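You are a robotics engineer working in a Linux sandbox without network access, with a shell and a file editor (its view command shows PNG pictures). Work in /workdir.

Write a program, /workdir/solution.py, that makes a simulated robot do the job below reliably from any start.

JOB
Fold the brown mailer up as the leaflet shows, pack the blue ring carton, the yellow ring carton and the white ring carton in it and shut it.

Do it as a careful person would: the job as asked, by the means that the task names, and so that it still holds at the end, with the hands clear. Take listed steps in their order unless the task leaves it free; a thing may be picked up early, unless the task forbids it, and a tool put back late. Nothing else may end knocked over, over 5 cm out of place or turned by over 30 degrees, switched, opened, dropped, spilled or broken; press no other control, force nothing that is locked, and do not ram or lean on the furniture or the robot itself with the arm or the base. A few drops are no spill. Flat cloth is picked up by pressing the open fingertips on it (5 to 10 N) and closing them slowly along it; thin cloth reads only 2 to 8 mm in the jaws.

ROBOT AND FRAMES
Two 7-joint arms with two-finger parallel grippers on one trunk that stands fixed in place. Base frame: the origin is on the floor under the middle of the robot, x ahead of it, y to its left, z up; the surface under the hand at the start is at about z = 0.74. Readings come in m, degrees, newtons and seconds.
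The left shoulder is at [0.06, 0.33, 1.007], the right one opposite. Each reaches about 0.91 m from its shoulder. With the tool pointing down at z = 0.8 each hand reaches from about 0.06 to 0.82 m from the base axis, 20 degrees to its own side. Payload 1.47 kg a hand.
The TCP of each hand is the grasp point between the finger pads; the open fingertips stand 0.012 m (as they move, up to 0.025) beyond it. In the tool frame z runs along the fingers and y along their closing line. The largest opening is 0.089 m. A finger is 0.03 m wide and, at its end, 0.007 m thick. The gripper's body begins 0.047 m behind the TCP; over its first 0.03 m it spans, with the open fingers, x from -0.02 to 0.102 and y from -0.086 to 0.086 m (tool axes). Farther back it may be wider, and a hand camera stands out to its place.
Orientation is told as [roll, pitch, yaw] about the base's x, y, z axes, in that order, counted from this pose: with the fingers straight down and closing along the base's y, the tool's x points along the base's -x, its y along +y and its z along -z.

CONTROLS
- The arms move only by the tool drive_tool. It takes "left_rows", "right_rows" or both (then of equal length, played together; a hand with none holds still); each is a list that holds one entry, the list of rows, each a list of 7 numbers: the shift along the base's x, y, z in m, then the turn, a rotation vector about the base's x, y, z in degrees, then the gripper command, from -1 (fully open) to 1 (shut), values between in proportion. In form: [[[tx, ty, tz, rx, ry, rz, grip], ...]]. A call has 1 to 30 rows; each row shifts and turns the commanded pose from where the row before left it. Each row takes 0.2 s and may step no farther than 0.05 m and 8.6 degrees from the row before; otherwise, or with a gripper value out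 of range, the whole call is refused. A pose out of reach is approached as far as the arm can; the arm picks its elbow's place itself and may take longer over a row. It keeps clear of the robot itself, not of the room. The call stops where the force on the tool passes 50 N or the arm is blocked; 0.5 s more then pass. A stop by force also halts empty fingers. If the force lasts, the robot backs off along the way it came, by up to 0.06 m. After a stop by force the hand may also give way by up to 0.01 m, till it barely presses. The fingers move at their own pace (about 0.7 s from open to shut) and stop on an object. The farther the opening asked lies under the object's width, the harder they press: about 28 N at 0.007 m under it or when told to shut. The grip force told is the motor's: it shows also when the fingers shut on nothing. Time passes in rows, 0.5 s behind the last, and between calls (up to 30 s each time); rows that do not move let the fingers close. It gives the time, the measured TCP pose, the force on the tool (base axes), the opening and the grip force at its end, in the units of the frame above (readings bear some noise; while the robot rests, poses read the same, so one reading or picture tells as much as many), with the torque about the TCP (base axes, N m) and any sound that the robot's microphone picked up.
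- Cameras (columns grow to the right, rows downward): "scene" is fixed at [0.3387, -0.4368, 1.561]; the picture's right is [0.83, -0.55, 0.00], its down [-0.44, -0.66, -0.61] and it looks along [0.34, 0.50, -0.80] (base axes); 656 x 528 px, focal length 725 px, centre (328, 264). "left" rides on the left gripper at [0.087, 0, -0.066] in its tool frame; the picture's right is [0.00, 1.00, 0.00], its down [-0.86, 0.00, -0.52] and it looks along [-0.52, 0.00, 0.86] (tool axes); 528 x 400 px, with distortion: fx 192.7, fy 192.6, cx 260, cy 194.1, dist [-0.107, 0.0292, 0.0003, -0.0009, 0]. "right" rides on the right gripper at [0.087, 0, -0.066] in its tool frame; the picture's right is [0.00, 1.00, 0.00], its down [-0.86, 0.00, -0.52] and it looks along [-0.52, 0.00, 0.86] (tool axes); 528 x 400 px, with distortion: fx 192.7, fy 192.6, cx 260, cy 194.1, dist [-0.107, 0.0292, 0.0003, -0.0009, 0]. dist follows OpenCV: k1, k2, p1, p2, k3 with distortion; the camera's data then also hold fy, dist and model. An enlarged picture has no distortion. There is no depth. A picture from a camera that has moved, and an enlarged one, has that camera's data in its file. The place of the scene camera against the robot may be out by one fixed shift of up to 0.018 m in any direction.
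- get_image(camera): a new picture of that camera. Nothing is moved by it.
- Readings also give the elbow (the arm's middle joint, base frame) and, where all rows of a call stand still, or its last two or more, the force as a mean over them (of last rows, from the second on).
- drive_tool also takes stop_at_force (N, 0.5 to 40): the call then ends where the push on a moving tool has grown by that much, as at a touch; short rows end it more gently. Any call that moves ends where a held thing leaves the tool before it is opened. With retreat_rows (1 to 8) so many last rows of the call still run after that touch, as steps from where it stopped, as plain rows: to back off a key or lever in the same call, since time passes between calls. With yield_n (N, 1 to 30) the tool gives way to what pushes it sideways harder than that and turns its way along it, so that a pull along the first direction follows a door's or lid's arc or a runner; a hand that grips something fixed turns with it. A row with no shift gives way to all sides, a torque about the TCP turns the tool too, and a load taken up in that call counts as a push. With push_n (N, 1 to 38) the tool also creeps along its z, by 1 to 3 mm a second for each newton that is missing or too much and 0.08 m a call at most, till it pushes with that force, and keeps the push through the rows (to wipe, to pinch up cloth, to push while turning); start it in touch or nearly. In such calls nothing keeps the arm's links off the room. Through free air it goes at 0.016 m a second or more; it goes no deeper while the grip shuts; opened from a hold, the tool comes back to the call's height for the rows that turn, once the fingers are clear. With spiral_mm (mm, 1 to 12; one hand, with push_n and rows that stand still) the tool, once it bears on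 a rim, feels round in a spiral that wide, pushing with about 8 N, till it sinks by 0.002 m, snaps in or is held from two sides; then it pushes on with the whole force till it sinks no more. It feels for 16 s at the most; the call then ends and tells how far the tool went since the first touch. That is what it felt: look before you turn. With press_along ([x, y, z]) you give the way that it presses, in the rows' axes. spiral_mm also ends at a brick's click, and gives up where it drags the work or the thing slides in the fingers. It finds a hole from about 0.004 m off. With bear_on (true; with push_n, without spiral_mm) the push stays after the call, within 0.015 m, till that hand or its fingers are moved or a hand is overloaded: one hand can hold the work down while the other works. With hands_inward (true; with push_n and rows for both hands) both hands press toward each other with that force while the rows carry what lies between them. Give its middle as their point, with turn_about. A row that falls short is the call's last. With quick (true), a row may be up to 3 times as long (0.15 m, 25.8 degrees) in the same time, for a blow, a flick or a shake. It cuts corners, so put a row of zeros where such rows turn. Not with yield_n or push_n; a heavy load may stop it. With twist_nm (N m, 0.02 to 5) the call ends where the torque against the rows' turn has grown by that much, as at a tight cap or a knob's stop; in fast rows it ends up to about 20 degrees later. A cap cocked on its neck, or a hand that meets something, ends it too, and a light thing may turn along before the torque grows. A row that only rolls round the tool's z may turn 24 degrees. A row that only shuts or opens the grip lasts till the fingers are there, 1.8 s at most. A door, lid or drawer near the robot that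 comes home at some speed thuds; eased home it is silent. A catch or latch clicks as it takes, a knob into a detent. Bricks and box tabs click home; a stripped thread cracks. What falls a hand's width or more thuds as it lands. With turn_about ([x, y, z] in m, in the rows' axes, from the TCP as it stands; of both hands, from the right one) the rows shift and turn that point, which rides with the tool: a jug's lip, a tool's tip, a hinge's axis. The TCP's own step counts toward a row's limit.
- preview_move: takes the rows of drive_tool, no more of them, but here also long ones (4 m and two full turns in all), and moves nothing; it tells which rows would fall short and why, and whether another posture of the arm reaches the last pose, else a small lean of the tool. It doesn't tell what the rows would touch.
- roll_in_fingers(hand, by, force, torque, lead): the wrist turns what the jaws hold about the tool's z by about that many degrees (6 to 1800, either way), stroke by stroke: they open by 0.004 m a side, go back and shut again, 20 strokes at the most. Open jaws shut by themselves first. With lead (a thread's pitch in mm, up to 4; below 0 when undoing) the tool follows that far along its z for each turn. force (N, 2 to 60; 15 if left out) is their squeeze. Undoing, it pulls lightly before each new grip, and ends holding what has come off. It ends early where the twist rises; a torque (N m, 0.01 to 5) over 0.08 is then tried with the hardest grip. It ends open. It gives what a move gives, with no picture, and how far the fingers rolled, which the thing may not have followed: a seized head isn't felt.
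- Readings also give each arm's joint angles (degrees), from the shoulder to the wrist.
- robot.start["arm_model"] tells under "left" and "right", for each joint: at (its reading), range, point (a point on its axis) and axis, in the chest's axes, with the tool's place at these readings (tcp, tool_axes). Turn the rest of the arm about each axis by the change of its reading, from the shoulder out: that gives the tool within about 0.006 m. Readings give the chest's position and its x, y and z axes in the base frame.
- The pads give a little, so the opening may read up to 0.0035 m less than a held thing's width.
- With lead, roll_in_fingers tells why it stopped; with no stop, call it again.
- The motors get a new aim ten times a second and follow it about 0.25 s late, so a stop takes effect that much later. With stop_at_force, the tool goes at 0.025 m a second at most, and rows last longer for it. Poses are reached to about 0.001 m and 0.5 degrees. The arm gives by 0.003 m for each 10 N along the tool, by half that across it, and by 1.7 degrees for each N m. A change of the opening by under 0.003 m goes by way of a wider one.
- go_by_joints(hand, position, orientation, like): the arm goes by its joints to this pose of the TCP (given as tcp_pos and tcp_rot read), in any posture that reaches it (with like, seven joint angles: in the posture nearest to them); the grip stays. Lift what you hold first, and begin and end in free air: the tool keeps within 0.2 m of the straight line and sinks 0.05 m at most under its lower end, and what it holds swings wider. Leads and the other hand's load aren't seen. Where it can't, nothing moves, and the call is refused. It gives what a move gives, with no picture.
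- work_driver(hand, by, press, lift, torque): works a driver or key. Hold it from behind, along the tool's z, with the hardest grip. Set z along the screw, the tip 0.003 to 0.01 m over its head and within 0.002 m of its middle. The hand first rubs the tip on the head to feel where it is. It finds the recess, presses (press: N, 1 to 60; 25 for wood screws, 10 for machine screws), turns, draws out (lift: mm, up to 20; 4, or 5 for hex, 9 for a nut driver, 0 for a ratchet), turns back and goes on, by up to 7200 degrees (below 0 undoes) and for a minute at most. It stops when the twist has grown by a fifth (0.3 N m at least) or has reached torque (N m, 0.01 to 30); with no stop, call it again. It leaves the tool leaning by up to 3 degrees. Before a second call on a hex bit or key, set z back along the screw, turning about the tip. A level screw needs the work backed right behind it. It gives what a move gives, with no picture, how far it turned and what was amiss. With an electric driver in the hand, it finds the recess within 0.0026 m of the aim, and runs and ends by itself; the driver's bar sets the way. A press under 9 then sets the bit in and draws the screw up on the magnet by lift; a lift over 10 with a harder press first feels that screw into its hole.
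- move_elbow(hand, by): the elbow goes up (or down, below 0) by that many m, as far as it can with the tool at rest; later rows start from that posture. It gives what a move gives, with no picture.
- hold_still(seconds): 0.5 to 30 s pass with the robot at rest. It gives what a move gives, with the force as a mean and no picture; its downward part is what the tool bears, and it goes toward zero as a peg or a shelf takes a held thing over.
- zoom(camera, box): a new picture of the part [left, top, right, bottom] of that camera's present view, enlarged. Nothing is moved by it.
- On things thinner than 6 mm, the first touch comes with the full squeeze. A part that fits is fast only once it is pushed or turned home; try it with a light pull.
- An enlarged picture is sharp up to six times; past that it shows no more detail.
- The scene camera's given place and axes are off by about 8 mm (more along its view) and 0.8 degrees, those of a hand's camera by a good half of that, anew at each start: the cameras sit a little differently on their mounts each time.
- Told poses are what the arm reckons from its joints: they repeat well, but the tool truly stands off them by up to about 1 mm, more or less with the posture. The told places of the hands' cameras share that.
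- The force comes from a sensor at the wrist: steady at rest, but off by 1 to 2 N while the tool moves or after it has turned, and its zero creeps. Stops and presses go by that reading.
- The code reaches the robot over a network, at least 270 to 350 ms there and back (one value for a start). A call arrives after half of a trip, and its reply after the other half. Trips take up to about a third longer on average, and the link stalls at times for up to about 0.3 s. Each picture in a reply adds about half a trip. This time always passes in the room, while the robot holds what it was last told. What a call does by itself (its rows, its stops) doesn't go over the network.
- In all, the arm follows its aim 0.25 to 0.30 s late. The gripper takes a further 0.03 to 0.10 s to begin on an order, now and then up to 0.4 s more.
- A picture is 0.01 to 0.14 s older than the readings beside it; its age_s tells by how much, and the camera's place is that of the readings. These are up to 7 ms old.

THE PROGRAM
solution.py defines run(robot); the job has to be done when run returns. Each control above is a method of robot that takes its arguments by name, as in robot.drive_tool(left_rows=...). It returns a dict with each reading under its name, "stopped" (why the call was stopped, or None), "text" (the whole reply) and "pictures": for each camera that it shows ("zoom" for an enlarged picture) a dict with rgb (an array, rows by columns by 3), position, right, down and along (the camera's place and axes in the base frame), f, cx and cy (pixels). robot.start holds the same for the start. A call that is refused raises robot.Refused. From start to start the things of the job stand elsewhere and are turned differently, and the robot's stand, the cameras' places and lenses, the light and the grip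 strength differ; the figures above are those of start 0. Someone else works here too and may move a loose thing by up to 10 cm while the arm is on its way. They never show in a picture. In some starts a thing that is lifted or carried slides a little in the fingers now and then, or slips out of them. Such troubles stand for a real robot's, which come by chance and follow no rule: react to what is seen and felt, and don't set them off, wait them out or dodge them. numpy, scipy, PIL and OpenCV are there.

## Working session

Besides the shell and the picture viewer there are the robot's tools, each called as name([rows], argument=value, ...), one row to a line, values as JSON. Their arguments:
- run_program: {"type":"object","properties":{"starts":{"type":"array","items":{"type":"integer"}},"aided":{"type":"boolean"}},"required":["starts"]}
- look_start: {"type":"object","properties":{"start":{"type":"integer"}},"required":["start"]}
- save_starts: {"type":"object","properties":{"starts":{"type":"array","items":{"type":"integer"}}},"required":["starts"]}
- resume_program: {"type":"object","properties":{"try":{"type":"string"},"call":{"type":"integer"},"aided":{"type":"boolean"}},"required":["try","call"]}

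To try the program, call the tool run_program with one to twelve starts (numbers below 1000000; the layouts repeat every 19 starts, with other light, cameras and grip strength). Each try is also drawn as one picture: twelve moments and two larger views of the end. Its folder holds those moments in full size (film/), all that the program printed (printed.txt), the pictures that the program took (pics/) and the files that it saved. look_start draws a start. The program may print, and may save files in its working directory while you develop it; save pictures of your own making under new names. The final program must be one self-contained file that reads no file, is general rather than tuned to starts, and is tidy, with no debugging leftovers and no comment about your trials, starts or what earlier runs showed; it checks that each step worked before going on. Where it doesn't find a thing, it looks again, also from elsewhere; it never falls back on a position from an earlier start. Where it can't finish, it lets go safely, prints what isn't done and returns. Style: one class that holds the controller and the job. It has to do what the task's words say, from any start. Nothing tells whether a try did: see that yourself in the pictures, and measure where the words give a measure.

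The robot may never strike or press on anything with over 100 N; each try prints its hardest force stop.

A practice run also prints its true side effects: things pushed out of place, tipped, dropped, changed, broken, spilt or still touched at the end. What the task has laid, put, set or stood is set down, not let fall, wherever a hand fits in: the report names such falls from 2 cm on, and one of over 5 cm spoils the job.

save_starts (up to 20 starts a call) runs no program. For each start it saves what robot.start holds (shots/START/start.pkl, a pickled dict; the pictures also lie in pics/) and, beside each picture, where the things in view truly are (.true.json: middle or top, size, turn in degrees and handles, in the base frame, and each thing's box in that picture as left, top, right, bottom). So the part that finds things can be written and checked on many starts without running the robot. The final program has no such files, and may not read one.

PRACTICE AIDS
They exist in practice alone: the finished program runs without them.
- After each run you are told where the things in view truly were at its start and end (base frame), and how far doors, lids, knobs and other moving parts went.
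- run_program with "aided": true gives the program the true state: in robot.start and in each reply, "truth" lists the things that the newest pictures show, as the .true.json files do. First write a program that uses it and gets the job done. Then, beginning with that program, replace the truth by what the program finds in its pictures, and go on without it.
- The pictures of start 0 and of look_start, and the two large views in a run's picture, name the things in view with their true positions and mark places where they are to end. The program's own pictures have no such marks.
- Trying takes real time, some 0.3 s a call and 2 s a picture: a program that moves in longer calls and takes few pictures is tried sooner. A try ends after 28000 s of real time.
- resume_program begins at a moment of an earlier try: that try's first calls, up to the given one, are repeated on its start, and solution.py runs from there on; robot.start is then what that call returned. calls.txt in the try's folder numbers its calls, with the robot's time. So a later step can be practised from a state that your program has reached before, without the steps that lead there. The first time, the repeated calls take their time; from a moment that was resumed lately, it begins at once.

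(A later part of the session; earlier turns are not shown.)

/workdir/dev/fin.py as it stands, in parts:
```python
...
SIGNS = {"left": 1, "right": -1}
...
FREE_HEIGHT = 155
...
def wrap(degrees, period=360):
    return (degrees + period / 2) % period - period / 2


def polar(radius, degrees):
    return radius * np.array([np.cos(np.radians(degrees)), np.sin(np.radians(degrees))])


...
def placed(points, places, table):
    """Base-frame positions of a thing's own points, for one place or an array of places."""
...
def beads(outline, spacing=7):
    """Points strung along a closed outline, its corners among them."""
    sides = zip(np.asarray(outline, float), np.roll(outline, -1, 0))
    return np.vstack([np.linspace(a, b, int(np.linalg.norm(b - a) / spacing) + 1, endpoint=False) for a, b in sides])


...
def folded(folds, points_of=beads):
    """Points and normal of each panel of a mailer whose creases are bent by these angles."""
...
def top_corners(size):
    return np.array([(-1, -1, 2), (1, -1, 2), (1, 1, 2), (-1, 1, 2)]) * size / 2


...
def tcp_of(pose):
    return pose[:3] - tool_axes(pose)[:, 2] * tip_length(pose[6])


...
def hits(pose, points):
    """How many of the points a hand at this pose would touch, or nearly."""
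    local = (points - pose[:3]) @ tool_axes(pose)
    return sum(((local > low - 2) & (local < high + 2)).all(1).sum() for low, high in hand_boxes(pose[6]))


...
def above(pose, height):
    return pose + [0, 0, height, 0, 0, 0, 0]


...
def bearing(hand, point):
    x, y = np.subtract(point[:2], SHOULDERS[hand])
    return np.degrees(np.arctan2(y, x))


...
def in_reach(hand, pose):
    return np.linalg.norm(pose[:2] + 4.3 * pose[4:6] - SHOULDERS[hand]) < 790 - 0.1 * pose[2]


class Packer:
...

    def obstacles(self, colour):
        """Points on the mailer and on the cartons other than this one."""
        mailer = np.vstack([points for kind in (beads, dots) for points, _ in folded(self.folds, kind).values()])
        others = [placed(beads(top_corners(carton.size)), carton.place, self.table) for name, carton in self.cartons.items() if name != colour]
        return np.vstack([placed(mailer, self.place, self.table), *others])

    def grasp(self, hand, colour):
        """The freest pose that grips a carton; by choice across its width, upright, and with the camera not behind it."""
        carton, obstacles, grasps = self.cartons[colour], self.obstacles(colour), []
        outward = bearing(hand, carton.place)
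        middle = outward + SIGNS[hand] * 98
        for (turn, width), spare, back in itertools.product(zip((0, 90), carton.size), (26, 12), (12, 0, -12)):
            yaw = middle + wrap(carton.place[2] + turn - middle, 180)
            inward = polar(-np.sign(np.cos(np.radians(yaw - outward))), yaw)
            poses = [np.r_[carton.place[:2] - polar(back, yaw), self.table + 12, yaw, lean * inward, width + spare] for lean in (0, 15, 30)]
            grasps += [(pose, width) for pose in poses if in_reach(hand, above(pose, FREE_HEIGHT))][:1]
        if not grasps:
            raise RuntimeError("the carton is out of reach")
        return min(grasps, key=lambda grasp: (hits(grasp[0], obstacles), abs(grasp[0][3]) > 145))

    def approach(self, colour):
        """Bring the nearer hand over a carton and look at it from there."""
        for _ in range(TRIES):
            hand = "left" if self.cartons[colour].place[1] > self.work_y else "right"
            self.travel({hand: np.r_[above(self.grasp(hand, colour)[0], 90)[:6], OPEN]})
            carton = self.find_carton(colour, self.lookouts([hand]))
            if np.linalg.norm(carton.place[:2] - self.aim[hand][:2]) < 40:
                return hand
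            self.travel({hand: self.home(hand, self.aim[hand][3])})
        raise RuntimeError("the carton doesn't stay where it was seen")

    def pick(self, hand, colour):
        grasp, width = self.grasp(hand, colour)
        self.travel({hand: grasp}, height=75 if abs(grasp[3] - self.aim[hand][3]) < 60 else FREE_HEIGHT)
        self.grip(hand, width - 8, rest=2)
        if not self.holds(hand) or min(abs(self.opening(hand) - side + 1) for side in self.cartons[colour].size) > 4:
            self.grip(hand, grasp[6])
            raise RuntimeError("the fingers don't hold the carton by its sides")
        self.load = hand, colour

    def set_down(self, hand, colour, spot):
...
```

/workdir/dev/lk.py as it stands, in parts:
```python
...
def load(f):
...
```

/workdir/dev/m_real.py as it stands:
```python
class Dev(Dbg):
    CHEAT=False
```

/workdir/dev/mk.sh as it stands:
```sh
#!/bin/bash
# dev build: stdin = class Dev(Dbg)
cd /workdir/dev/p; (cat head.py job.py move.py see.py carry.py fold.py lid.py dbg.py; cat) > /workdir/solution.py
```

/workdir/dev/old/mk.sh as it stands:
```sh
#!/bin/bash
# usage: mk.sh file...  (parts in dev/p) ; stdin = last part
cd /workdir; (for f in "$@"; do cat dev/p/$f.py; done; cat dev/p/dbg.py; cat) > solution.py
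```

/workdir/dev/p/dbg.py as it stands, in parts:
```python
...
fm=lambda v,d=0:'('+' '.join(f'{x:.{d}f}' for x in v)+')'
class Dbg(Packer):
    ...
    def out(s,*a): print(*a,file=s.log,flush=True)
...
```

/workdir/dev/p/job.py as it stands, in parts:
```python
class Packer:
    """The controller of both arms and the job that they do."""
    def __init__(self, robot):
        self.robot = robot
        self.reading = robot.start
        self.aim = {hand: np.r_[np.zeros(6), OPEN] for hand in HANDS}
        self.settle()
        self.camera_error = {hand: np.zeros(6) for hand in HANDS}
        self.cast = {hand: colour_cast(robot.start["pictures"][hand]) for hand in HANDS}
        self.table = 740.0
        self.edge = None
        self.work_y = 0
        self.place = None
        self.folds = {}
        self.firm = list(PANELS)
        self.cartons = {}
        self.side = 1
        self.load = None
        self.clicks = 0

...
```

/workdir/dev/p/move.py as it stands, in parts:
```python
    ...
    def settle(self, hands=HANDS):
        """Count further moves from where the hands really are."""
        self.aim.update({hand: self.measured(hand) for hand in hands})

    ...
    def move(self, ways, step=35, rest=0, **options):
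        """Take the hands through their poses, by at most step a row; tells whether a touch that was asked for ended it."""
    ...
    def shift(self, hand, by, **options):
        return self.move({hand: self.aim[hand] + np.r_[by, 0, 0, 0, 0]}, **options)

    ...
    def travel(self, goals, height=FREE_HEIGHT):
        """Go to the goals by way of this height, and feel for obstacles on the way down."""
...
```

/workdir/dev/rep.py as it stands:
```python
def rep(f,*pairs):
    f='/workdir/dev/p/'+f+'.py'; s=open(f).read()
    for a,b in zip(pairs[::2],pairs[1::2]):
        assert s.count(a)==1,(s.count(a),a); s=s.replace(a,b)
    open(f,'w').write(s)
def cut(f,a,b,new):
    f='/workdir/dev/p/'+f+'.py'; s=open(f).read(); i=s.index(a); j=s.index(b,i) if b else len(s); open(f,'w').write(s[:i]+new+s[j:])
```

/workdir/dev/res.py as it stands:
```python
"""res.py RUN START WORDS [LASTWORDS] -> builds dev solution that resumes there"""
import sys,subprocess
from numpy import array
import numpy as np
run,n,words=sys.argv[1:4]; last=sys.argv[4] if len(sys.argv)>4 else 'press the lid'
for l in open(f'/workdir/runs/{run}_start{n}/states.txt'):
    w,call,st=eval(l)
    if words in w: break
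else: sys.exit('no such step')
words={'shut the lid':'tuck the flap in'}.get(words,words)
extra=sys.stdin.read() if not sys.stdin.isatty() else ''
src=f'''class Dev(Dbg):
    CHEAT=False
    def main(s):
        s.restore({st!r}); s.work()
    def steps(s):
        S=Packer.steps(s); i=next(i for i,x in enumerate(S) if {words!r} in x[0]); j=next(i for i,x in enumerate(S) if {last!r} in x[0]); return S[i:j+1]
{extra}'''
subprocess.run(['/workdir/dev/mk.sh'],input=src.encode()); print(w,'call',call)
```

resume_program(try="043_start90", call=178, aided=true)

```text
start 90: the program ran to its end; ended at 571 s after 71 calls; force stops 0; side effects: none; picture: runs/049_start90/film.png
truly, at the start (base frame, m): brown mailer middle [0.603, 0.13, 0.741], turned -154.0 degrees; blue ring carton middle [0.753, 0.283, 0.754], turned 115.0 degrees; brown mailer inside top [0.605, 0.126, 0.743], turned -154.0 degrees; yellow ring carton middle [0.562, 0.31, 0.754], turned 115.0 degrees; white ring carton middle [0.598, -0.275, 0.754], turned -160.0 degrees; brown mailer right back ear middle [0.533, 0.003, 0.741], turned to 0.0 degrees (shut 90.0, open 0.0); brown mailer right lid wing middle [0.582, -0.069, 0.741], turned to 0.0 degrees (shut 90.0, open 0.0); brown mailer right inner wall middle [0.437, 0.049, 0.741], turned to -0.0 degrees (shut 90.0, open 0.0); brown mailer right wall top middle [0.464, 0.062, 0.741], turned to -0.0 degrees (shut 90.0, open 0.0); brown mailer right outer wall middle [0.492, 0.076, 0.741], turned to -0.0 degrees (shut 90.0, open 0.0); brown mailer lid middle [0.676, -0.022, 0.741], turned to -0.0 degrees (shut 90.0, open 0.0); brown mailer right front ear middle [0.46, 0.154, 0.741], turned to -0.0 degrees (shut 90.0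, open 0.0); brown mailer back wall middle [0.64, 0.053, 0.741], turned to -0.0 degrees (shut 90.0, open 0.0); brown mailer front wall middle [0.566, 0.206, 0.741], turned to 0.0 degrees (shut 90.0, open 0.0); brown mailer tuck flap middle [0.711, -0.094, 0.741], turned to -0.0 degrees (shut 90.0, open 0.0); steel flask middle [0.665, 0.505, 0.807], turned -90.0 degrees
truly, at the end (base frame, m): brown mailer middle [0.535, 0.016, 0.742], turned -91.0 degrees; blue ring carton middle [0.498, 0.398, 0.754], turned 180.0 degrees; brown mailer inside top [0.539, 0.016, 0.743], turned -91.0 degrees; yellow ring carton middle [0.5, 0.488, 0.754], turned 180.0 degrees; white ring carton middle [0.499, -0.364, 0.754], turned 180.0 degrees; brown mailer right lid wing middle [0.607, -0.089, 0.852], turned to 8.7 degrees (shut 90.0, open 0.0); brown mailer left lid wing middle [0.612, 0.12, 0.851], turned to 0.0 degrees (shut 90.0, open 0.0); brown mailer left wall top middle [0.536, 0.109, 0.797], turned to 89.7 degrees (shut 90.0, open 0.0); brown mailer right inner wall middle [0.532, -0.168, 0.742], turned to 0.1 degrees (shut 90.0, open 0.0); brown mailer right front ear middle [0.501, -0.078, 0.768], turned to 84.5 degrees (shut 90.0, open 0.0); brown mailer right wall top middle [0.533, -0.138, 0.742], turned to 0.3 degrees (shut 90.0, open 0.0); brown mailer left outer wall middle [0.536, 0.112, 0.769], turned to 89.5 degrees (shut 90.0, open 0.0); brown mailer left inner wall middle [0.536, 0.105, 0.77], turned to 89.6 degrees (shut 90.0, open 0.0); brown mailer right back ear middle [0.567, -0.081, 0.768], turned to 80.5 degrees (shut 90.0, open 0.0); brown mailer right outer wall middle [0.533, -0.107, 0.741], turned to -0.0 degrees (shut 90.0, open 0.0); brown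 mailer left back ear middle [0.569, 0.109, 0.768], turned to 89.5 degrees (shut 90.0, open 0.0)
truly, parts that move: brown mailer right back ear turns from 90 (shut) to 0 (open) degrees: 0 at the start, -26.3 to 155.6 on the way, 80.5 at the end; brown mailer right lid wing turns from 90 (shut) to 0 (open) degrees: 0 at the start, 0 to 15.2 on the way, 8.7 at the end; brown mailer right inner wall turns from 90 (shut) to 0 (open) degrees: -0 at the start, -0 to 0.1 on the way, 0.1 at the end; brown mailer right wall top turns from 90 (shut) to 0 (open) degrees: -0 at the start, -0 to 0.3 on the way, 0.3 at the end; brown mailer right outer wall turns from 90 (shut) to 0 (open) degrees: -0 at the start, -0 to 7 on the way, -0 at the end; brown mailer lid turns from 90 (shut) to 0 (open) degrees: -0 at the start, -36.5 to 7.1 on the way, -15.6 at the end; brown mailer right front ear turns from 90 (shut) to 0 (open) degrees: -0 at the start, -2.4 to 163.6 on the way, 84.5 at the end; brown mailer back wall turns from 90 (shut) to 0 (open) degrees: -0 at the start, -0.2 to 146.4 on the way, 89 at the end
The mailer is packed and shut.
```

```bash
cd /workdir/dev && grep -E 'square_walls|TROUBLE|FOLDS|seat_side' ../runs/049_start90/log.txt | cut -c1-140 | tail -n +4; sed -n '248,278p' ../runs/043_start93/log.txt | grep -v '^  fit' | cut -c1-170; grep -n '^==' ../runs/043_start93/log.txt | tail -2
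```

```text
17 square_walls+5:pinch t446 L(-93 6 31)f(0 -1 2)w2.7 
18 square_walls+6:shift t448 L(-87 6 29)f(-1 -8 33)w4.1 F=92 B=70 Lfe=97 Lbe=97 
24 square_walls+8:grip t459 L(-90 6 7)f(-4 -8 31)w3.7 R(55 -58 22)f(0 0 0)w29.9 M(1 2 1)-1/0 Ro=0 
25 square_walls+9:travel t461 L(-89 6 7)f(-4 -8 30)w3.7 R(12 -2 70)f(0 0 0)w8.2 
26 square_walls+9:travel t465 L(-89 7 7)f(-4 -7 30)w3.7 R(12 -2 7)f(0 0 1)w8.2 
27 square_walls+10:press t468 L(-89 7 7)f(-3 -6 29)w3.7 R(11 -1 6)f(3 -3 26)w1.7 
28 square_walls+10:press t470 L(-89 7 7)f(-3 -6 29)w3.7 R(11 -1 6)f(2 -1 25) 
32 square_walls+13 t477 L(-91 7 7)f(-1 4 0)w3.1 R(11 -1 6)f(2 -2 26) M(1 2 1)-1/0 Lfe=91 Lbe=90 
35 square_walls+15:let_go t481 R(11 -1 8)f(1 0 4) M(1 3 4)-0/1 
36 square_walls+15:let_go t483 R(10 -1 8)f(0 1 3)w29.9 M(2 2 4)-0/1 lid=-17 
37 square_walls+15:let_go t484 R(11 -1 85)f(0 0 0)w29.9 M(3 3 6)-0/0 
38 square_walls+16:travel t487 R(200 -31 155)f(0 0 0)w29.9 
40 square_walls+16:travel t496 R(97 2 79)f(1 0 0)w29.9 
41 square_walls+16:travel t500 R(97 2 17)f(0 0 0)w29.9 M(3 4 6)-0/0 
42 square_walls+17 t501 R(93 2 17)f(0 0 0)w9.9 Rfe=88 Rbe=88 
43 square_walls+18:press t504 R(91 3 4)f(1 -2 18)w10.5 M(2 3 4)-0/1 Ro=1 
44 square_walls+18:press t506 R(91 3 4)f(1 -2 19)w10.5 
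45 square_walls+18:press t507 R(91 3 3)f(1 -2 22)w10.5 
46 square_walls+19:pinch t513 R(91 3 4)f(0 -2 22)w3.7 Lfe=90 Rfe=95 Rbe=95 
56 seat_side_wall+4:grip t542 L(-92 -3 14)f(2 1 1)w11.9 R(90 3 4)f(-2 0 20)w3.7 Lt=80 Li=100  [click, click]
57 seat_side_wall+6 t545 L(-91 26 25)f(3 -6 4)w10.5 R(89 4 4)f(-3 2 19)w3.7 M(1 8 1)-2/0 Lt=82 Li=98 
58 seat_side_wall+7:press t547 L(-91 29 16)f(3 -1 18)w10.5 R(89 4 4)f(-3 3 19)w3.7 Lt=85 Li=95 
59 seat_side_wall+7:press t549 L(-90 29 15)f(2 -6 26)w10.5 R(89 4 4)f(-3 3 19)w3.7 Lt=90 Li=91 
60 seat_side_wall+8 t551 L(-91 26 21)f(6 -2 -4)w10.5 R(89 4 4)f(-2 1 20)w3.7 M(1 7 4)-1/2 
61 seat_side_wall+11:grip t553 R(89 4 3)f(-3 3 19)w12.2 M(-2 8 5)-1/2 Rfe=88 Rbe=88 
62 seat_side_wall+12:press t555 L(-94 28 15)f(-4 -3 24)w10.5 R(90 4 3)f(-3 4 17)w12.2 M(-2 8 1)-1/0 Ro=0 
63 seat_side_wall+12:press t557 L(-93 28 15)f(-1 -2 26)w10.5 R(90 4 3)f(-3 4 17)w12.2 
64 seat_side_wall+12:press t559 L(-93 28 15)f(-2 -4 28)w10.5 R(90 4 3)f(-3 4 17)w12.2 Lt=91 
65 seat_side_wall+13 t562 L(-92 -3 25)f(0 0 0)w29.9 R(90 4 3)f(-2 3 19)w12.2 M(-2 7 1)-1/0 Lt=90 Li=90 
66 seat_side_wall+14:let_go t564 L(-93 -3 25)f(0 0 0)w29.9 R(89 4 4)f(0 1 2)w11.9 Rfe=86 Rbe=86 
67 seat_side_wall+14:let_go t566 L(-93 -3 26)f(0 0 0)w29.9 R(90 4 4)f(-1 0 2)w29.6 M(2 7 1)-1/0 Rfe=84 Rbe=80 
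68 seat_side_wall+14:let_go t568 L(-93 -3 86)f(0 0 0)w29.9 R(90 4 84)f(0 0 0)w29.9 M(2 7 2)-1/0 lid=-16 
FOLDS {'F': 88, 'B': 89, 'lid': -16, 'Lfe': 90, 'Lbe': 90, 'Lo': 90, 'Lt': 90, 'Li': 90, 'Lw': 0, 'Rfe': 84, 'Rbe': 80, 'Ro': 0, 'Rt': 0, 'R
  fold ('outer', 1) 90 true 89.5
  fold ('inner', 1) 90 true 88.4
== click the right wall's tabs home 249
== pack the blue carton 249
250 approach+4:travel t539 L(-202 -21 154)f(0 0 0)w29.7 M(1 1 1)0/0 
252 approach+4:travel t545 L(-365 -25 155)f(0 1 0) 
253 approach+4:travel t548 L(-364 -25 102)f(0 0 0) 
  carton blue (449 381 -91) (38, 60, 28) 0.77 err(0.1 -0.3 -0.8)
255 pick+2:travel t550 L(-365 -24 75)f(0 0 0)w63.9 
256 pick+2:travel t554 L(-365 -24 13)f(0 0 0)w63.9 
257 pick+3:grip t556 L(-365 -24 12)f(0 0 0)w38.1 
258 lay_in+12 t558 L(-317 -26 51)f(0 0 -1)w29.7 b(450 369 754 87 0)  <in row 8 (left hand): the held thing left the tool; the commanded pose is now the >
TROUBLE stopped in row 8 (left hand): the held thing left the tool; the commanded pose is now the measured one
261 <lambda>+0:let_go t562 L(-319 -27 52)f(0 0 0)w29.7 R(203 -39 156)f(0 0 0)w29.7 
262 <lambda>+0:let_go t563 L(-319 -27 52)f(0 0 0)w29.7 R(203 -39 156)f(0 0 0)w29.7 
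263 <lambda>+0:let_go t564 L(-320 -27 86)f(0 0 0)w29.7 R(203 -39 156)f(0 0 0)w29.7 
264 inspect+2:travel t566 L(-202 -22 155)f(0 0 0)w29.7 
266 inspect+2:travel t570 L(-201 -21 155)f(0 0 0)w29.7 R(203 -39 156)f(0 0 0)w29.7 
269 approach+4:travel t572 L(-201 -21 155)f(0 0 0)w29.7 M(0 0 1)0/0 
271 approach+4:travel t576 L(-306 -32 155)f(0 0 0) 
272 approach+4:travel t579 L(-307 -32 102)f(0 0 0) 
  carton blue (451 370 88) (38, 60, 28) 0.83 err(1.2 0.7 1.3)
274 approach+8:travel t582 L(-201 -20 155)f(0 0 0) 
275 approach+4:travel t584 L(-354 -24 154)f(0 0 0) 
276 approach+4:travel t587 L(-354 -23 102)f(0 0 0) 
  carton blue (451 369 -92) (38, 60, 28) 0.81 err(0.7 0.2 0.5)
278 pick+2:travel t590 L(-354 -24 75)f(0 0 0)w63.9 b(509 376 754 87 0) 
279 pick+2:travel t593 L(-354 -23 20)f(0 0 0)w63.9  <in row 13 (left hand): the force on the tool changed by as much as was asked; the >
TROUBLE something is in the way of the hand
281 <lambda>+0:let_go t595 L(-354 -23 21)f(0 0 0)w63.9 R(204 -42 156)f(0 0 -1)w29.7 
250:== click the right wall's tabs home 249
251:== pack the blue carton 249
```

```bash
cd /workdir/dev && sed -n '284,320p' ../runs/043_start93/log.txt | grep -E 'pick|approach|carton' | cut -c1-140; grep -E '^(290|291|292|293|294|295)\b' ../runs/043_start93/calls.txt | cut -c1-500; ls ../runs/043_start93/ | grep look | tail -12 | tr '\n' ' '
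```

```text
289 approach+4:travel t605 L(-201 -20 155)f(0 0 0)w63.9 
291 approach+4:travel t610 L(-354 -24 155)f(0 0 0) 
292 approach+4:travel t613 L(-353 -24 102)f(0 0 0) 
  carton blue (511 376 -92) (38, 60, 28) 0.86 err(0.1 -0.2 0.3)
294 approach+8:travel t616 L(-200 -21 155)f(0 0 0) 
295 approach+4:travel t619 L(-357 37 155)f(0 0 0) 
296 approach+4:travel t622 L(-356 37 102)f(0 0 0) 
  carton blue (511 375 88) (38, 60, 28) 0.81 err(0.2 -0.7 0.3)
298 pick+2:travel t624 L(-356 37 76)f(0 0 0)w63.9 
299 pick+2:travel t626 L(-356 37 74)f(0 0 1)w63.9  <in row 2 (left hand): the force on the tool changed by as much as was asked; the c>
309 approach+4:travel t639 L(-201 -21 156)f(0 0 0)w63.9 
311 approach+4:travel t643 L(-357 37 155)f(0 0 0) 
312 approach+4:travel t646 L(-357 37 102)f(0 0 0) 
  carton blue (511 375 88) (38, 60, 28) 0.81 err(0.0 -0.7 0.3)
314 pick+2:travel t648 L(-356 38 75)f(0 0 0)w63.9 
315 pick+2:travel t650 L(-356 38 73)f(0 0 0)w63.9  <in row 3 (left hand): the force on the tool changed by as much as was asked; the c>
325 approach+4:travel t662 L(-202 -21 155)f(0 0 0)w63.9 
327 approach+4:travel t667 L(-357 37 155)f(0 0 0) 
328 approach+4:travel t670 L(-356 37 102)f(0 0 0) 
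  carton blue (511 375 -92) (38, 60, 28) 0.81 err(0.0 -0.6 -0.5)
330 pick+2:travel t672 L(-356 37 75)f(0 0 0)w63.9 
331 pick+2:travel t673 L(-357 37 69)f(0 0 0)w63.9  <in row 3 (left hand): the force on the tool changed by as much as was asked; the c>
290 608.0 s go_by_joints
291 610.0 s drive_tool
292 613.1 s drive_tool
293 613.4 s get_image
294 616.0 s drive_tool
295 618.8 s drive_tool
look249.pkl look254.pkl look268.pkl look273.pkl look277.pkl look288.pkl look293.pkl look297.pkl look308.pkl look313.pkl look324.pkl look329.pkl 
```

```bash
cd /workdir/dev && python - <<'EOF'
from rep import *
rep('job','''        self.cartons = {}
''','''        self.cartons = {}
        self.felt = []
''')
rep('carry','''        """Points on the mailer and on the cartons other than this one."""''','''        """Points on the mailer, on the cartons other than this one and on what the hand has run into."""''',
'''self.place, self.table), *others])
''','''self.place, self.table), *others, *self.felt])

    def feel_obstacle(self, hand):
        """Find from the wrist's torque where the hand bears on a tall thing, and take it for a wall there."""
        force, moment = self.force(hand), np.array(self.reading[hand + "_moment"])
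        self.shift(hand, (0, 0, -5), step=2, rest=2)
        force, moment = self.force(hand) - force, 1000 * (self.reading[hand + "_moment"] - moment)
        if force[2] > 2:
            lever = (np.array([-moment[1], moment[0]]) + 45 * force[:2]) / force[2]
            across = lever[::-1] * (-1, 1) / np.linalg.norm(lever)
            self.felt += [np.r_[tcp_of(self.aim[hand])[:2] + lever + aside * across, self.table + z]
                          for aside in range(-80, 81, 8) for z in range(0, 145, 8)]
''',
'''            grasps += [(pose, width) for pose in poses if in_reach(hand, above(pose, FREE_HEIGHT))][:1]
''','''            reached = [pose for pose in poses if in_reach(hand, above(pose, FREE_HEIGHT))]
            grasps += [((hits(pose, obstacles), rank, abs(yaw) > 145), pose, width) for rank, pose in enumerate(reached)]
''',
'''        return min(grasps, key=lambda grasp: (hits(grasp[0], obstacles), abs(grasp[0][3]) > 145))
''','''        return min(grasps, key=lambda grasp: grasp[0])[1:]
''',
'''        self.travel({hand: grasp}, height=75 if abs(grasp[3] - self.aim[hand][3]) < 60 else FREE_HEIGHT)
''','''        self.travel({hand: above(grasp, 90)}, height=100 if abs(grasp[3] - self.aim[hand][3]) < 60 else FREE_HEIGHT)
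        if self.move({hand: grasp}, step=5, stop_at_force=8):
            if self.aim[hand][2] > self.table + 42:
                self.feel_obstacle(hand)
            raise RuntimeError("something is in the way of the hand")
''',
'''        self.load = hand, colour
''','''        self.load, self.felt = (hand, colour), []
''')
EOF
python res.py 043 93 "pack the blue" "pack the blue" <<'EOF'
    def restore(s,d): Dbg.restore(s,d); s.settle()
    def feel_obstacle(s,h): Packer.feel_obstacle(s,h); s.out('  felt',s.felt and (fm(s.felt[0]),fm(s.felt[-1])))
EOF
```

```text
pack the blue carton call 249
```

resume_program(try="043_start93", call=288, aided=true)

```text
start 93: the program ran to its end; ended at 706 s after 57 calls; force stops 0; side effects: none; picture: runs/050_start93/film.png
truly, at the start (base frame, m): brown mailer middle [0.52, -0.053, 0.742], turned -88.0 degrees; blue ring carton middle [0.551, 0.239, 0.754], turned 35.0 degrees; brown mailer inside top [0.524, -0.053, 0.743], turned -88.0 degrees; yellow ring carton middle [0.675, 0.116, 0.754], turned 172.0 degrees; white ring carton middle [0.726, -0.304, 0.754], turned 83.0 degrees; brown mailer right front ear middle [0.441, -0.174, 0.741], turned to 0.0 degrees (shut 90.0, open 0.0); brown mailer left inner wall middle [0.513, 0.131, 0.742], turned to 0.0 degrees (shut 90.0, open 0.0); brown mailer left wall top middle [0.514, 0.101, 0.742], turned to 0.0 degrees (shut 90.0, open 0.0); brown mailer left front ear middle [0.432, 0.061, 0.742], turned to 0.0 degrees (shut 90.0, open 0.0); brown mailer right wall top middle [0.526, -0.208, 0.742], turned to 0.0 degrees (shut 90.0, open 0.0); brown mailer right inner wall middle [0.527, -0.238, 0.742], turned to 0.0 degrees (shut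 90.0, open 0.0); brown mailer right outer wall middle [0.524, -0.177, 0.742], turned to 0.0 degrees (shut 90.0, open 0.0); brown mailer left outer wall middle [0.515, 0.07, 0.742], turned to 0.0 degrees (shut 90.0, open 0.0); brown mailer front wall middle [0.435, -0.057, 0.741], turned to 0.0 degrees (shut 90.0, open 0.0); steel flask middle [0.615, 0.405, 0.807], turned -90.0 degrees; brown mailer left back ear middle [0.599, 0.067, 0.742], turned to 0.0 degrees (shut 90.0, open 0.0)
truly, at the end (base frame, m): brown mailer middle [0.491, 0.005, 0.741], turned -87.0 degrees; blue ring carton middle [0.508, 0.053, 0.757], turned -87.0 degrees; brown mailer inside top [0.495, 0.005, 0.743], turned -87.0 degrees; yellow ring carton middle [0.45, 0.468, 0.754], turned 180.0 degrees; white ring carton middle [0.459, -0.315, 0.754], turned 3.0 degrees; brown mailer left lid wing middle [0.561, 0.114, 0.852], turned to 0.0 degrees (shut 90.0, open 0.0); brown mailer left wall top middle [0.486, 0.098, 0.797], turned to 90.4 degrees (shut 90.0, open 0.0); brown mailer right lid wing middle [0.569, -0.095, 0.852], turned to 8.4 degrees (shut 90.0, open 0.0); brown mailer right wall top middle [0.496, -0.087, 0.796], turned to 90.9 degrees (shut 90.0, open 0.0); brown mailer left outer wall middle [0.486, 0.101, 0.769], turned to 89.5 degrees (shut 90.0, open 0.0); brown mailer left front ear middle [0.453, 0.096, 0.769], turned to 89.5 degrees (shut 90.0, open 0.0); brown mailer left inner wall middle [0.486, 0.094, 0.769], turned to 88.9 degrees (shut 90.0, open 0.0); brown mailer right front ear middle [0.463, -0.089, 0.769], turned to 89.5 degrees (shut 90.0, open 0.0); brown mailer right outer wall middle [0.496, -0.091, 0.769], turned to 89.5 degrees (shut 90.0, open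 0.0); brown mailer left back ear middle [0.52, 0.099, 0.769], turned to 89.5 degrees (shut 90.0, open 0.0); brown mailer right inner wall middle [0.496, -0.084, 0.769], turned to 88.4 degrees (shut 90.0, open 0.0)
truly, parts that move: brown mailer right front ear turns from 90 (shut) to 0 (open) degrees: 0 at the start, -0.5 to 159.2 on the way, 89.5 at the end; brown mailer left inner wall turns from 90 (shut) to 0 (open) degrees: 0 at the start, 0 to 107.4 on the way, 88.9 at the end; brown mailer left wall top turns from 90 (shut) to 0 (open) degrees: 0 at the start, 0 to 92.8 on the way, 90.4 at the end; brown mailer left front ear turns from 90 (shut) to 0 (open) degrees: 0 at the start, -0.5 to 168.9 on the way, 89.5 at the end; brown mailer right wall top turns from 90 (shut) to 0 (open) degrees: 0 at the start, 0 to 94.4 on the way, 90.9 at the end; brown mailer right inner wall turns from 90 (shut) to 0 (open) degrees: 0 at the start, 0 to 109 on the way, 88.4 at the end; brown mailer right outer wall turns from 90 (shut) to 0 (open) degrees: 0 at the start, 0 to 90.4 on the way, 89.5 at the end; brown mailer left outer wall turns from 90 (shut) to 0 (open) degrees: 0 at the start, 0 to 90.4 on the way, 89.5 at the end
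Could not pack the blue carton: something is in the way of the hand
Could not pack the blue carton: something is in the way of the hand
The mailer is packed and shut.
```

```bash
cd /workdir/dev && grep -v '^  fit' ../runs/050_start93/log.txt | cut -c1-130 | grep -vE 'let_go|inspect' | head -60
```

```text
== pack the blue carton 0
1 approach+4:travel t605 L(-201 -21 156)f(0 0 0)w30.0 M(1 1 1)0/0 Lfe=90 Lbe=90 Lo=90 Lt=90 Li=89 Rfe=90 Ro=90 Rt=91 Ri=88 Rw=8 b(
3 approach+4:travel t610 L(-364 -25 155)f(0 0 0) F=88 B=87 lid=-13 Rbe=90 
4 approach+4:travel t613 L(-364 -25 102)f(0 0 0) 
  carton blue (511 376 88) (38, 60, 28) 0.85 err(-0.1 -0.4 0.3)
6 approach+8:travel t616 L(-201 -21 155)f(0 0 1) 
7 approach+4:travel t619 L(-356 37 155)f(0 0 0) 
8 approach+4:travel t622 L(-356 37 103)f(0 0 0) 
  carton blue (511 376 -92) (38, 60, 28) 0.81 err(0.1 -0.5 -0.5)
10 pick+2:travel t624 L(-356 37 102)f(0 0 0)w63.6 
11 pick+3 t627 L(-356 38 72)f(0 0 0)w63.6  <in row 8 (left hand): the force on the tool changed by as much as was asked; the c>
12 feel_obstacle+3:shift t628 L(-355 38 69)f(1 -1 3)w63.9 
  felt ('(612 302 740)', '(580 458 884)')
TROUBLE something is in the way of the hand
22 approach+4:travel t641 L(-201 -21 155)f(0 0 0)w63.6 M(0 0 1)0/0 
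24 approach+4:travel t646 L(-356 38 155)f(0 0 0) 
25 approach+4:travel t648 L(-356 37 102)f(0 0 0) 
  carton blue (511 376 -92) (38, 60, 28) 0.80 err(0.1 -0.1 0.3)
27 pick+2:travel t650 L(-356 37 103)f(0 0 0)w63.6 
28 pick+3 t653 L(-356 38 61)f(0 -1 0)w63.6  <in row 11 (left hand): the force on the tool changed by as much as was asked; the >
29 feel_obstacle+3:shift t655 L(-356 38 56)f(0 0 0)w63.6 
  felt ('(612 302 740)', '(580 458 884)')
TROUBLE something is in the way of the hand
39 approach+4:travel t668 L(-201 -20 156)f(0 0 0)w63.6 
41 approach+4:travel t673 L(-358 38 155)f(0 0 0) 
42 approach+4:travel t676 L(-358 37 102)f(0 0 0) 
  carton blue (511 376 -92) (38, 60, 28) 0.80 err(-0.1 -0.4 0.3)
44 pick+2:travel t678 L(-358 36 102)f(0 0 0)w63.6 
45 pick+3 t683 L(-358 37 12)f(0 0 0)w63.6 
46 pick+7:grip t686 L(-357 37 12)f(0 0 -1)w38.1 b(511 375 757 88 0) 
47 lay_in+12 t692 L(-48 8 87)f(0 0 -1)w38.1 b(508 52 831 2 0) 
50 lay_in+16:travel t694 L(-47 8 87)f(0 0 -1)w38.1 M(1 0 1)0/0 
51 lay_in+17:set_down t700 L(-48 8 12)f(0 0 0)w38.1 b(508 53 757 3 0)  <in row 23 (left hand): the force on the tool changed by as
52 lay_in+17:set_down t701 L(-48 8 13)f(0 0 0)w45.3 
53 lay_in+17:set_down t702 L(-48 7 101)f(0 0 -1)w45.3 
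  carton blue (512 56 4) (38, 60, 28) 0.73 err(3.8 2.5 1.2)
57 END t705 L(-202 -20 155)f(0 0 0)w45.3 R(203 -40 155)f(0 0 0)w29.7 M(0 0 1)0/0 
FOLDS {'F': 88, 'B': 87, 'lid': -13, 'tuck': 0, 'Lfe': 90, 'Lbe': 90, 'Lo': 90, 'Lt': 90, 'Li': 89, 'Lw': 0, 'Rfe': 90, 'Rbe': 90,
```

```bash
cd /workdir/dev && python - <<'EOF'
import pickle,cv2,numpy as np,glob
def im(f,h): return cv2.imdecode(pickle.load(open(f,'rb'))['pics'][h]['rgb'],1)[...,::-1]
L=sorted(glob.glob('../runs/043_start93/look*.pkl'))
A=[im(L[0],'left'),im(L[1],'left'),im(L[2],'left')]
B=[im('../runs/043_start93/look297.pkl','left'),im('../runs/043_start93/look254.pkl','left'),im('../runs/043_start93/look288.pkl','left')]
cv2.imwrite('../view/flask.png',cv2.resize(np.vstack([np.hstack(A),np.hstack(B)]),None,fx=.8,fy=.8,interpolation=cv2.INTER_AREA))
EOF
```

```text
(no output)
```

View /workdir/view/flask.png

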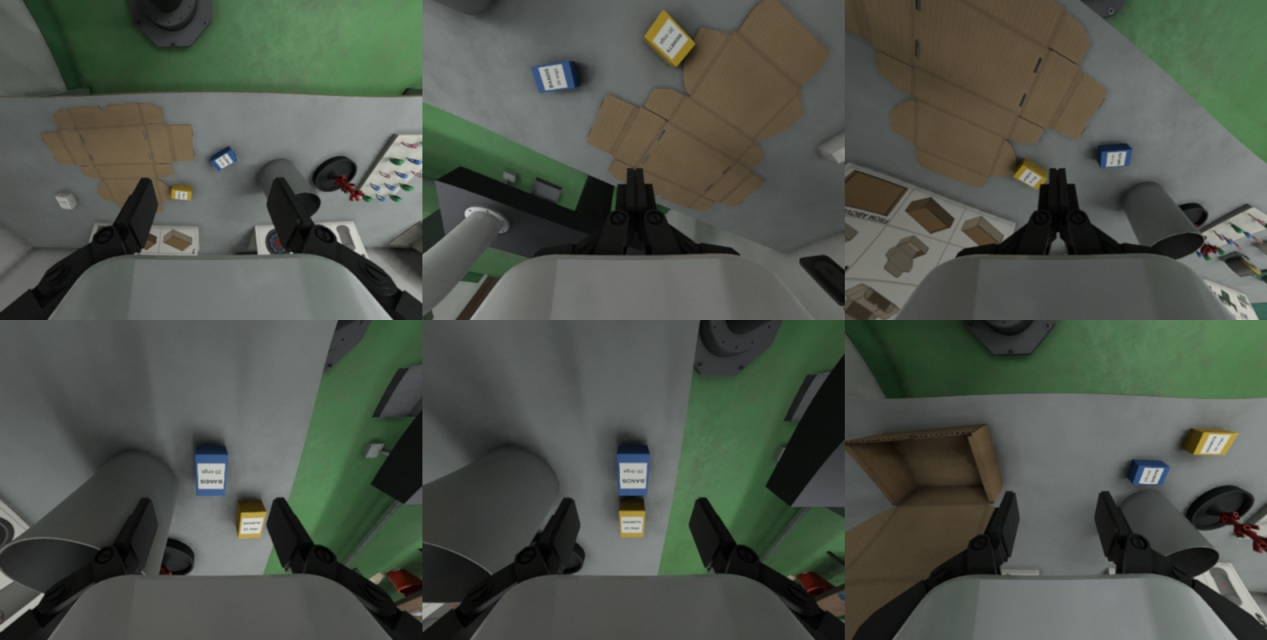

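```bash
cd /workdir/dev && python - <<'EOF'
from rep import *
rep('job','self.felt = []','self.balked = []')
cut('carry','    def obstacles','    def approach','''    def obstacles(self, colour):
        """Points on the mailer, on the cartons other than this one and, beside the work area, on the bounds of the parking strip."""
        mailer = np.vstack([points for kind in (beads, dots) for points, _ in folded(self.folds, kind).values()])
        others = [placed(beads(top_corners(carton.size)), carton.place, self.table) for name, carton in self.cartons.items() if name != colour]
        x, y, _ = self.cartons[colour].place
        if abs(y) > 335:
            others += itertools.product([max(self.edge + 170, x + 50)], y + np.arange(-100, 101, 8), self.table + np.arange(0, 145, 8))
        return np.vstack([placed(mailer, self.place, self.table), *others])

    def grasp(self, hand, colour):
        """The freest pose that grips a carton; by choice across its width, upright, and with the camera not behind it."""
        carton, obstacles, grasps = self.cartons[colour], self.obstacles(colour), []
        outward = bearing(hand, carton.place)
        middle = outward + SIGNS[hand] * 98
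        for (turn, width), spare, back in itertools.product(zip((0, 90), carton.size), (26, 12), (12, 0, -12)):
            yaw = middle + wrap(carton.place[2] + turn - middle, 180)
            inward = polar(-np.sign(np.cos(np.radians(yaw - outward))), yaw)
            poses = [np.r_[carton.place[:2] - polar(back, yaw), self.table + 12, yaw, lean * inward, width + spare] for lean in (0, 15, 30)]
            for rank, pose in enumerate(pose for pose in poses if in_reach(hand, above(pose, FREE_HEIGHT))):
                balks = sum((abs(pose - balked)[:6] < (30, 30, 1, 30, 8, 8)).all() for balked in self.balked)
                grasps.append(((hits(pose, obstacles), balks, rank, abs(yaw) > 145), pose, width))
        if not grasps:
            raise RuntimeError("the carton is out of reach")
        return min(grasps, key=lambda grasp: grasp[0])[1:]

''')
rep('carry','''            if self.aim[hand][2] > self.table + 42:
                self.feel_obstacle(hand)
''','''            self.balked.append(grasp)
''','''        self.load, self.felt = (hand, colour), []
''','''        self.load = hand, colour
''')
EOF
python res.py 043 93 "pack the blue" "pack the blue" <<'EOF'
    def restore(s,d): Dbg.restore(s,d); s.settle()
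EOF
```

```text
pack the blue carton call 249
```

resume_program(try="043_start93", call=288, aided=true)

```text
start 93: the program ran to its end; ended at 695 s after 40 calls; force stops 0; side effects: none; picture: runs/051_start93/film.png
truly, at the start (base frame, m): brown mailer middle [0.52, -0.053, 0.742], turned -88.0 degrees; blue ring carton middle [0.551, 0.239, 0.754], turned 35.0 degrees; brown mailer inside top [0.524, -0.053, 0.743], turned -88.0 degrees; yellow ring carton middle [0.675, 0.116, 0.754], turned 172.0 degrees; white ring carton middle [0.726, -0.304, 0.754], turned 83.0 degrees; brown mailer right front ear middle [0.441, -0.174, 0.741], turned to 0.0 degrees (shut 90.0, open 0.0); brown mailer left inner wall middle [0.513, 0.131, 0.742], turned to 0.0 degrees (shut 90.0, open 0.0); brown mailer left wall top middle [0.514, 0.101, 0.742], turned to 0.0 degrees (shut 90.0, open 0.0); brown mailer left front ear middle [0.432, 0.061, 0.742], turned to 0.0 degrees (shut 90.0, open 0.0); brown mailer right wall top middle [0.526, -0.208, 0.742], turned to 0.0 degrees (shut 90.0, open 0.0); brown mailer right inner wall middle [0.527, -0.238, 0.742], turned to 0.0 degrees (shut 90.0, open 0.0); brown mailer right outer wall middle [0.524, -0.177, 0.742], turned to 0.0 degrees (shut 90.0, open 0.0); brown mailer left outer wall middle [0.515, 0.07, 0.742], turned to 0.0 degrees (shut 90.0, open 0.0); brown mailer front wall middle [0.435, -0.057, 0.741], turned to 0.0 degrees (shut 90.0, open 0.0); steel flask middle [0.615, 0.405, 0.807], turned -90.0 degrees; brown mailer left back ear middle [0.599, 0.067, 0.742], turned to 0.0 degrees (shut 90.0, open 0.0)
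truly, at the end (base frame, m): brown mailer middle [0.491, 0.005, 0.741], turned -87.0 degrees; blue ring carton middle [0.511, 0.053, 0.757], turned 92.0 degrees; brown mailer inside top [0.495, 0.005, 0.743], turned -87.0 degrees; yellow ring carton middle [0.45, 0.468, 0.754], turned 180.0 degrees; white ring carton middle [0.459, -0.315, 0.754], turned 3.0 degrees; brown mailer left lid wing middle [0.561, 0.114, 0.852], turned to 0.0 degrees (shut 90.0, open 0.0); brown mailer left wall top middle [0.486, 0.098, 0.797], turned to 90.4 degrees (shut 90.0, open 0.0); brown mailer right lid wing middle [0.569, -0.095, 0.852], turned to 8.4 degrees (shut 90.0, open 0.0); brown mailer right wall top middle [0.496, -0.087, 0.796], turned to 90.9 degrees (shut 90.0, open 0.0); brown mailer left outer wall middle [0.486, 0.101, 0.769], turned to 89.5 degrees (shut 90.0, open 0.0); brown mailer left inner wall middle [0.486, 0.094, 0.769], turned to 88.9 degrees (shut 90.0, open 0.0); brown mailer right front ear middle [0.463, -0.089, 0.769], turned to 89.5 degrees (shut 90.0, open 0.0); brown mailer right outer wall middle [0.496, -0.091, 0.769], turned to 89.5 degrees (shut 90.0, open 0.0); brown mailer left back ear middle [0.52, 0.1, 0.769], turned to 89.5 degrees (shut 90.0, open 0.0); brown mailer right inner wall middle [0.495, -0.083, 0.769], turned to 88.4 degrees (shut 90.0, open 0.0); brown mailer right back ear middle [0.529, -0.086, 0.769], turned to 89.5 degrees (shut 90.0, open 0.0)
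truly, parts that move: brown mailer right front ear turns from 90 (shut) to 0 (open) degrees: 0 at the start, 0 to 89.5 on the way, 89.5 at the end; brown mailer left inner wall turns from 90 (shut) to 0 (open) degrees: 0 at the start, 0 to 88.9 on the way, 88.9 at the end; brown mailer left wall top turns from 90 (shut) to 0 (open) degrees: 0 at the start, 0 to 90.4 on the way, 90.4 at the end; brown mailer left front ear turns from 90 (shut) to 0 (open) degrees: 0 at the start, 0 to 89.5 on the way, 89.5 at the end; brown mailer right wall top turns from 90 (shut) to 0 (open) degrees: 0 at the start, 0 to 90.9 on the way, 90.9 at the end; brown mailer right inner wall turns from 90 (shut) to 0 (open) degrees: 0 at the start, 0 to 88.4 on the way, 88.4 at the end; brown mailer right outer wall turns from 90 (shut) to 0 (open) degrees: 0 at the start, 0 to 89.5 on the way, 89.5 at the end; brown mailer left outer wall turns from 90 (shut) to 0 (open) degrees: 0 at the start, 0 to 89.5 on the way, 89.5 at the end
The mailer is packed and shut.
```

```bash
cd /workdir/dev && grep -v '^  fit' ../runs/051_start93/log.txt | cut -c1-130 | grep -vE 'let_go|inspect' | tail -n +9 | head -40
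```

```text
10 approach+4:travel t626 L(-370 26 102)f(0 0 1) 
  carton blue (512 376 -92) (38, 60, 28) 0.82 err(0.9 0.3 -0.5)
12 pick+2:travel t628 L(-369 27 102)f(0 0 1)w85.5 
13 pick+3 t633 L(-371 26 12)f(0 0 0)w85.5 
14 pick+6:grip t635 L(-371 27 12)f(0 0 -1)w60.0 b(509 375 758 88 1) 
15 park+8 t642 L(-370 -34 87)f(0 0 -1)w60.0 b(431 368 830 -55 2) 
16 park+9:set_down t647 L(-371 -34 11)f(0 0 1)w60.0 b(432 368 755 -55 2)  <in row 23 (left hand): the force on the tool changed by
17 park+9:set_down t648 L(-370 -34 11)f(0 0 0)w67.2 
18 park+9:set_down t650 L(-370 -34 101)f(0 0 0)w67.2 
  carton blue (432 367 -54) (38, 60, 28) 0.80 err(0.0 -1.0 0.8)
20 park+10:travel t654 L(-201 -21 155)f(0 0 0)w67.2 
21 approach+4:travel t656 L(-201 -21 155)f(0 0 0)w67.2 
23 approach+4:travel t660 L(-353 -35 155)f(0 0 0) 
24 approach+4:travel t664 L(-353 -35 102)f(0 0 0) 
  carton blue (432 368 -55) (38, 60, 28) 0.76 err(0.3 -0.3 0.0)
26 pick+2:travel t666 L(-354 -34 102)f(0 0 0)w63.9 
27 pick+3 t670 L(-354 -35 12)f(0 0 0)w63.9 
28 pick+6:grip t672 L(-354 -35 12)f(0 0 0)w38.1 
30 lay_in+12 t681 L(-47 8 86)f(0 0 -1)w38.1 b(510 53 829 182 0) 
33 lay_in+16:travel t683 L(-48 8 87)f(0 0 -1)w38.1 M(1 0 1)0/0 
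34 lay_in+17:set_down t688 L(-47 9 14)f(0 0 0)w38.1 b(511 53 757 182 0)  <in row 23 (left hand): the force on the tool changed by 
35 lay_in+17:set_down t690 L(-48 8 14)f(0 0 0)w45.3 
36 lay_in+17:set_down t691 L(-48 8 104)f(0 0 0)w45.3 
  carton blue (514 52 2) (38, 60, 28) 0.73 err(3.0 -1.1 -0.3)
40 END t694 L(-202 -22 155)f(0 0 0)w45.3 R(204 -39 155)f(0 0 0)w29.7 M(0 0 1)0/0 
FOLDS {'F': 88, 'B': 87, 'lid': -13, 'tuck': 0, 'Lfe': 90, 'Lbe': 90, 'Lo': 90, 'Lt': 90, 'Li': 89, 'Lw': 0, 'Rfe': 90, 'Rbe': 90,
```

```bash
cd /workdir/dev && python - <<'EOF'
from rep import *
rep('carry','''            self.balked.append(grasp)
''','''            if self.aim[hand][2] > self.table + 42:
                self.balked.append(grasp)
''','''        self.load = hand, colour
''','''        self.load, self.balked = (hand, colour), []
''')
EOF
./mk.sh < m_real.py; python -m pyflakes ../solution.py 2>&1 | head; cat st.py
```

```text
python3.13: No module named pyflakes
import re,sys,glob
def rows(f):
    S={}
    for l in open(f):
        for k,v in re.findall(r'(\w+)=(-?\d+) ',l+' '): S[k]=int(v)
        yield l,dict(S)
if __name__=='__main__':
  for d in sorted(sum((glob.glob(f'/workdir/runs/{r}_start*') for r in sys.argv[1:]),[])):
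    out=''; sd=None
    for l,S in rows(d+'/log.txt'):
        if l.startswith('== raise and roll'): sd=l.split()[5][0].upper(); out+=' ||'
        m=re.search(r'roll_side_wall\+(\d+)(:\w+)?',l)
        if m and sd:
            k=int(m[1]); w=re.search(sd+r'\([^)]*\)f\((\S+) (\S+) (\S+)\)(w[\d.]+)?',l)
            if k==3: out+=f" F{S['F']} B{S['B']}"
            elif m[2]==':press': out+=f" p{w[3]}:{S[sd+'t']}/{S[sd+'i']}"
            elif k in(4,5,8): out+=f" {w[4]}:{S[sd+'t']}/{S[sd+'i']}"
            if 'click' in l: out+='*'
    print(d.split('/')[-1].replace('_start','_'),out,'END',*(S.get(k) for k in ('Lt','Rt','F')))
```

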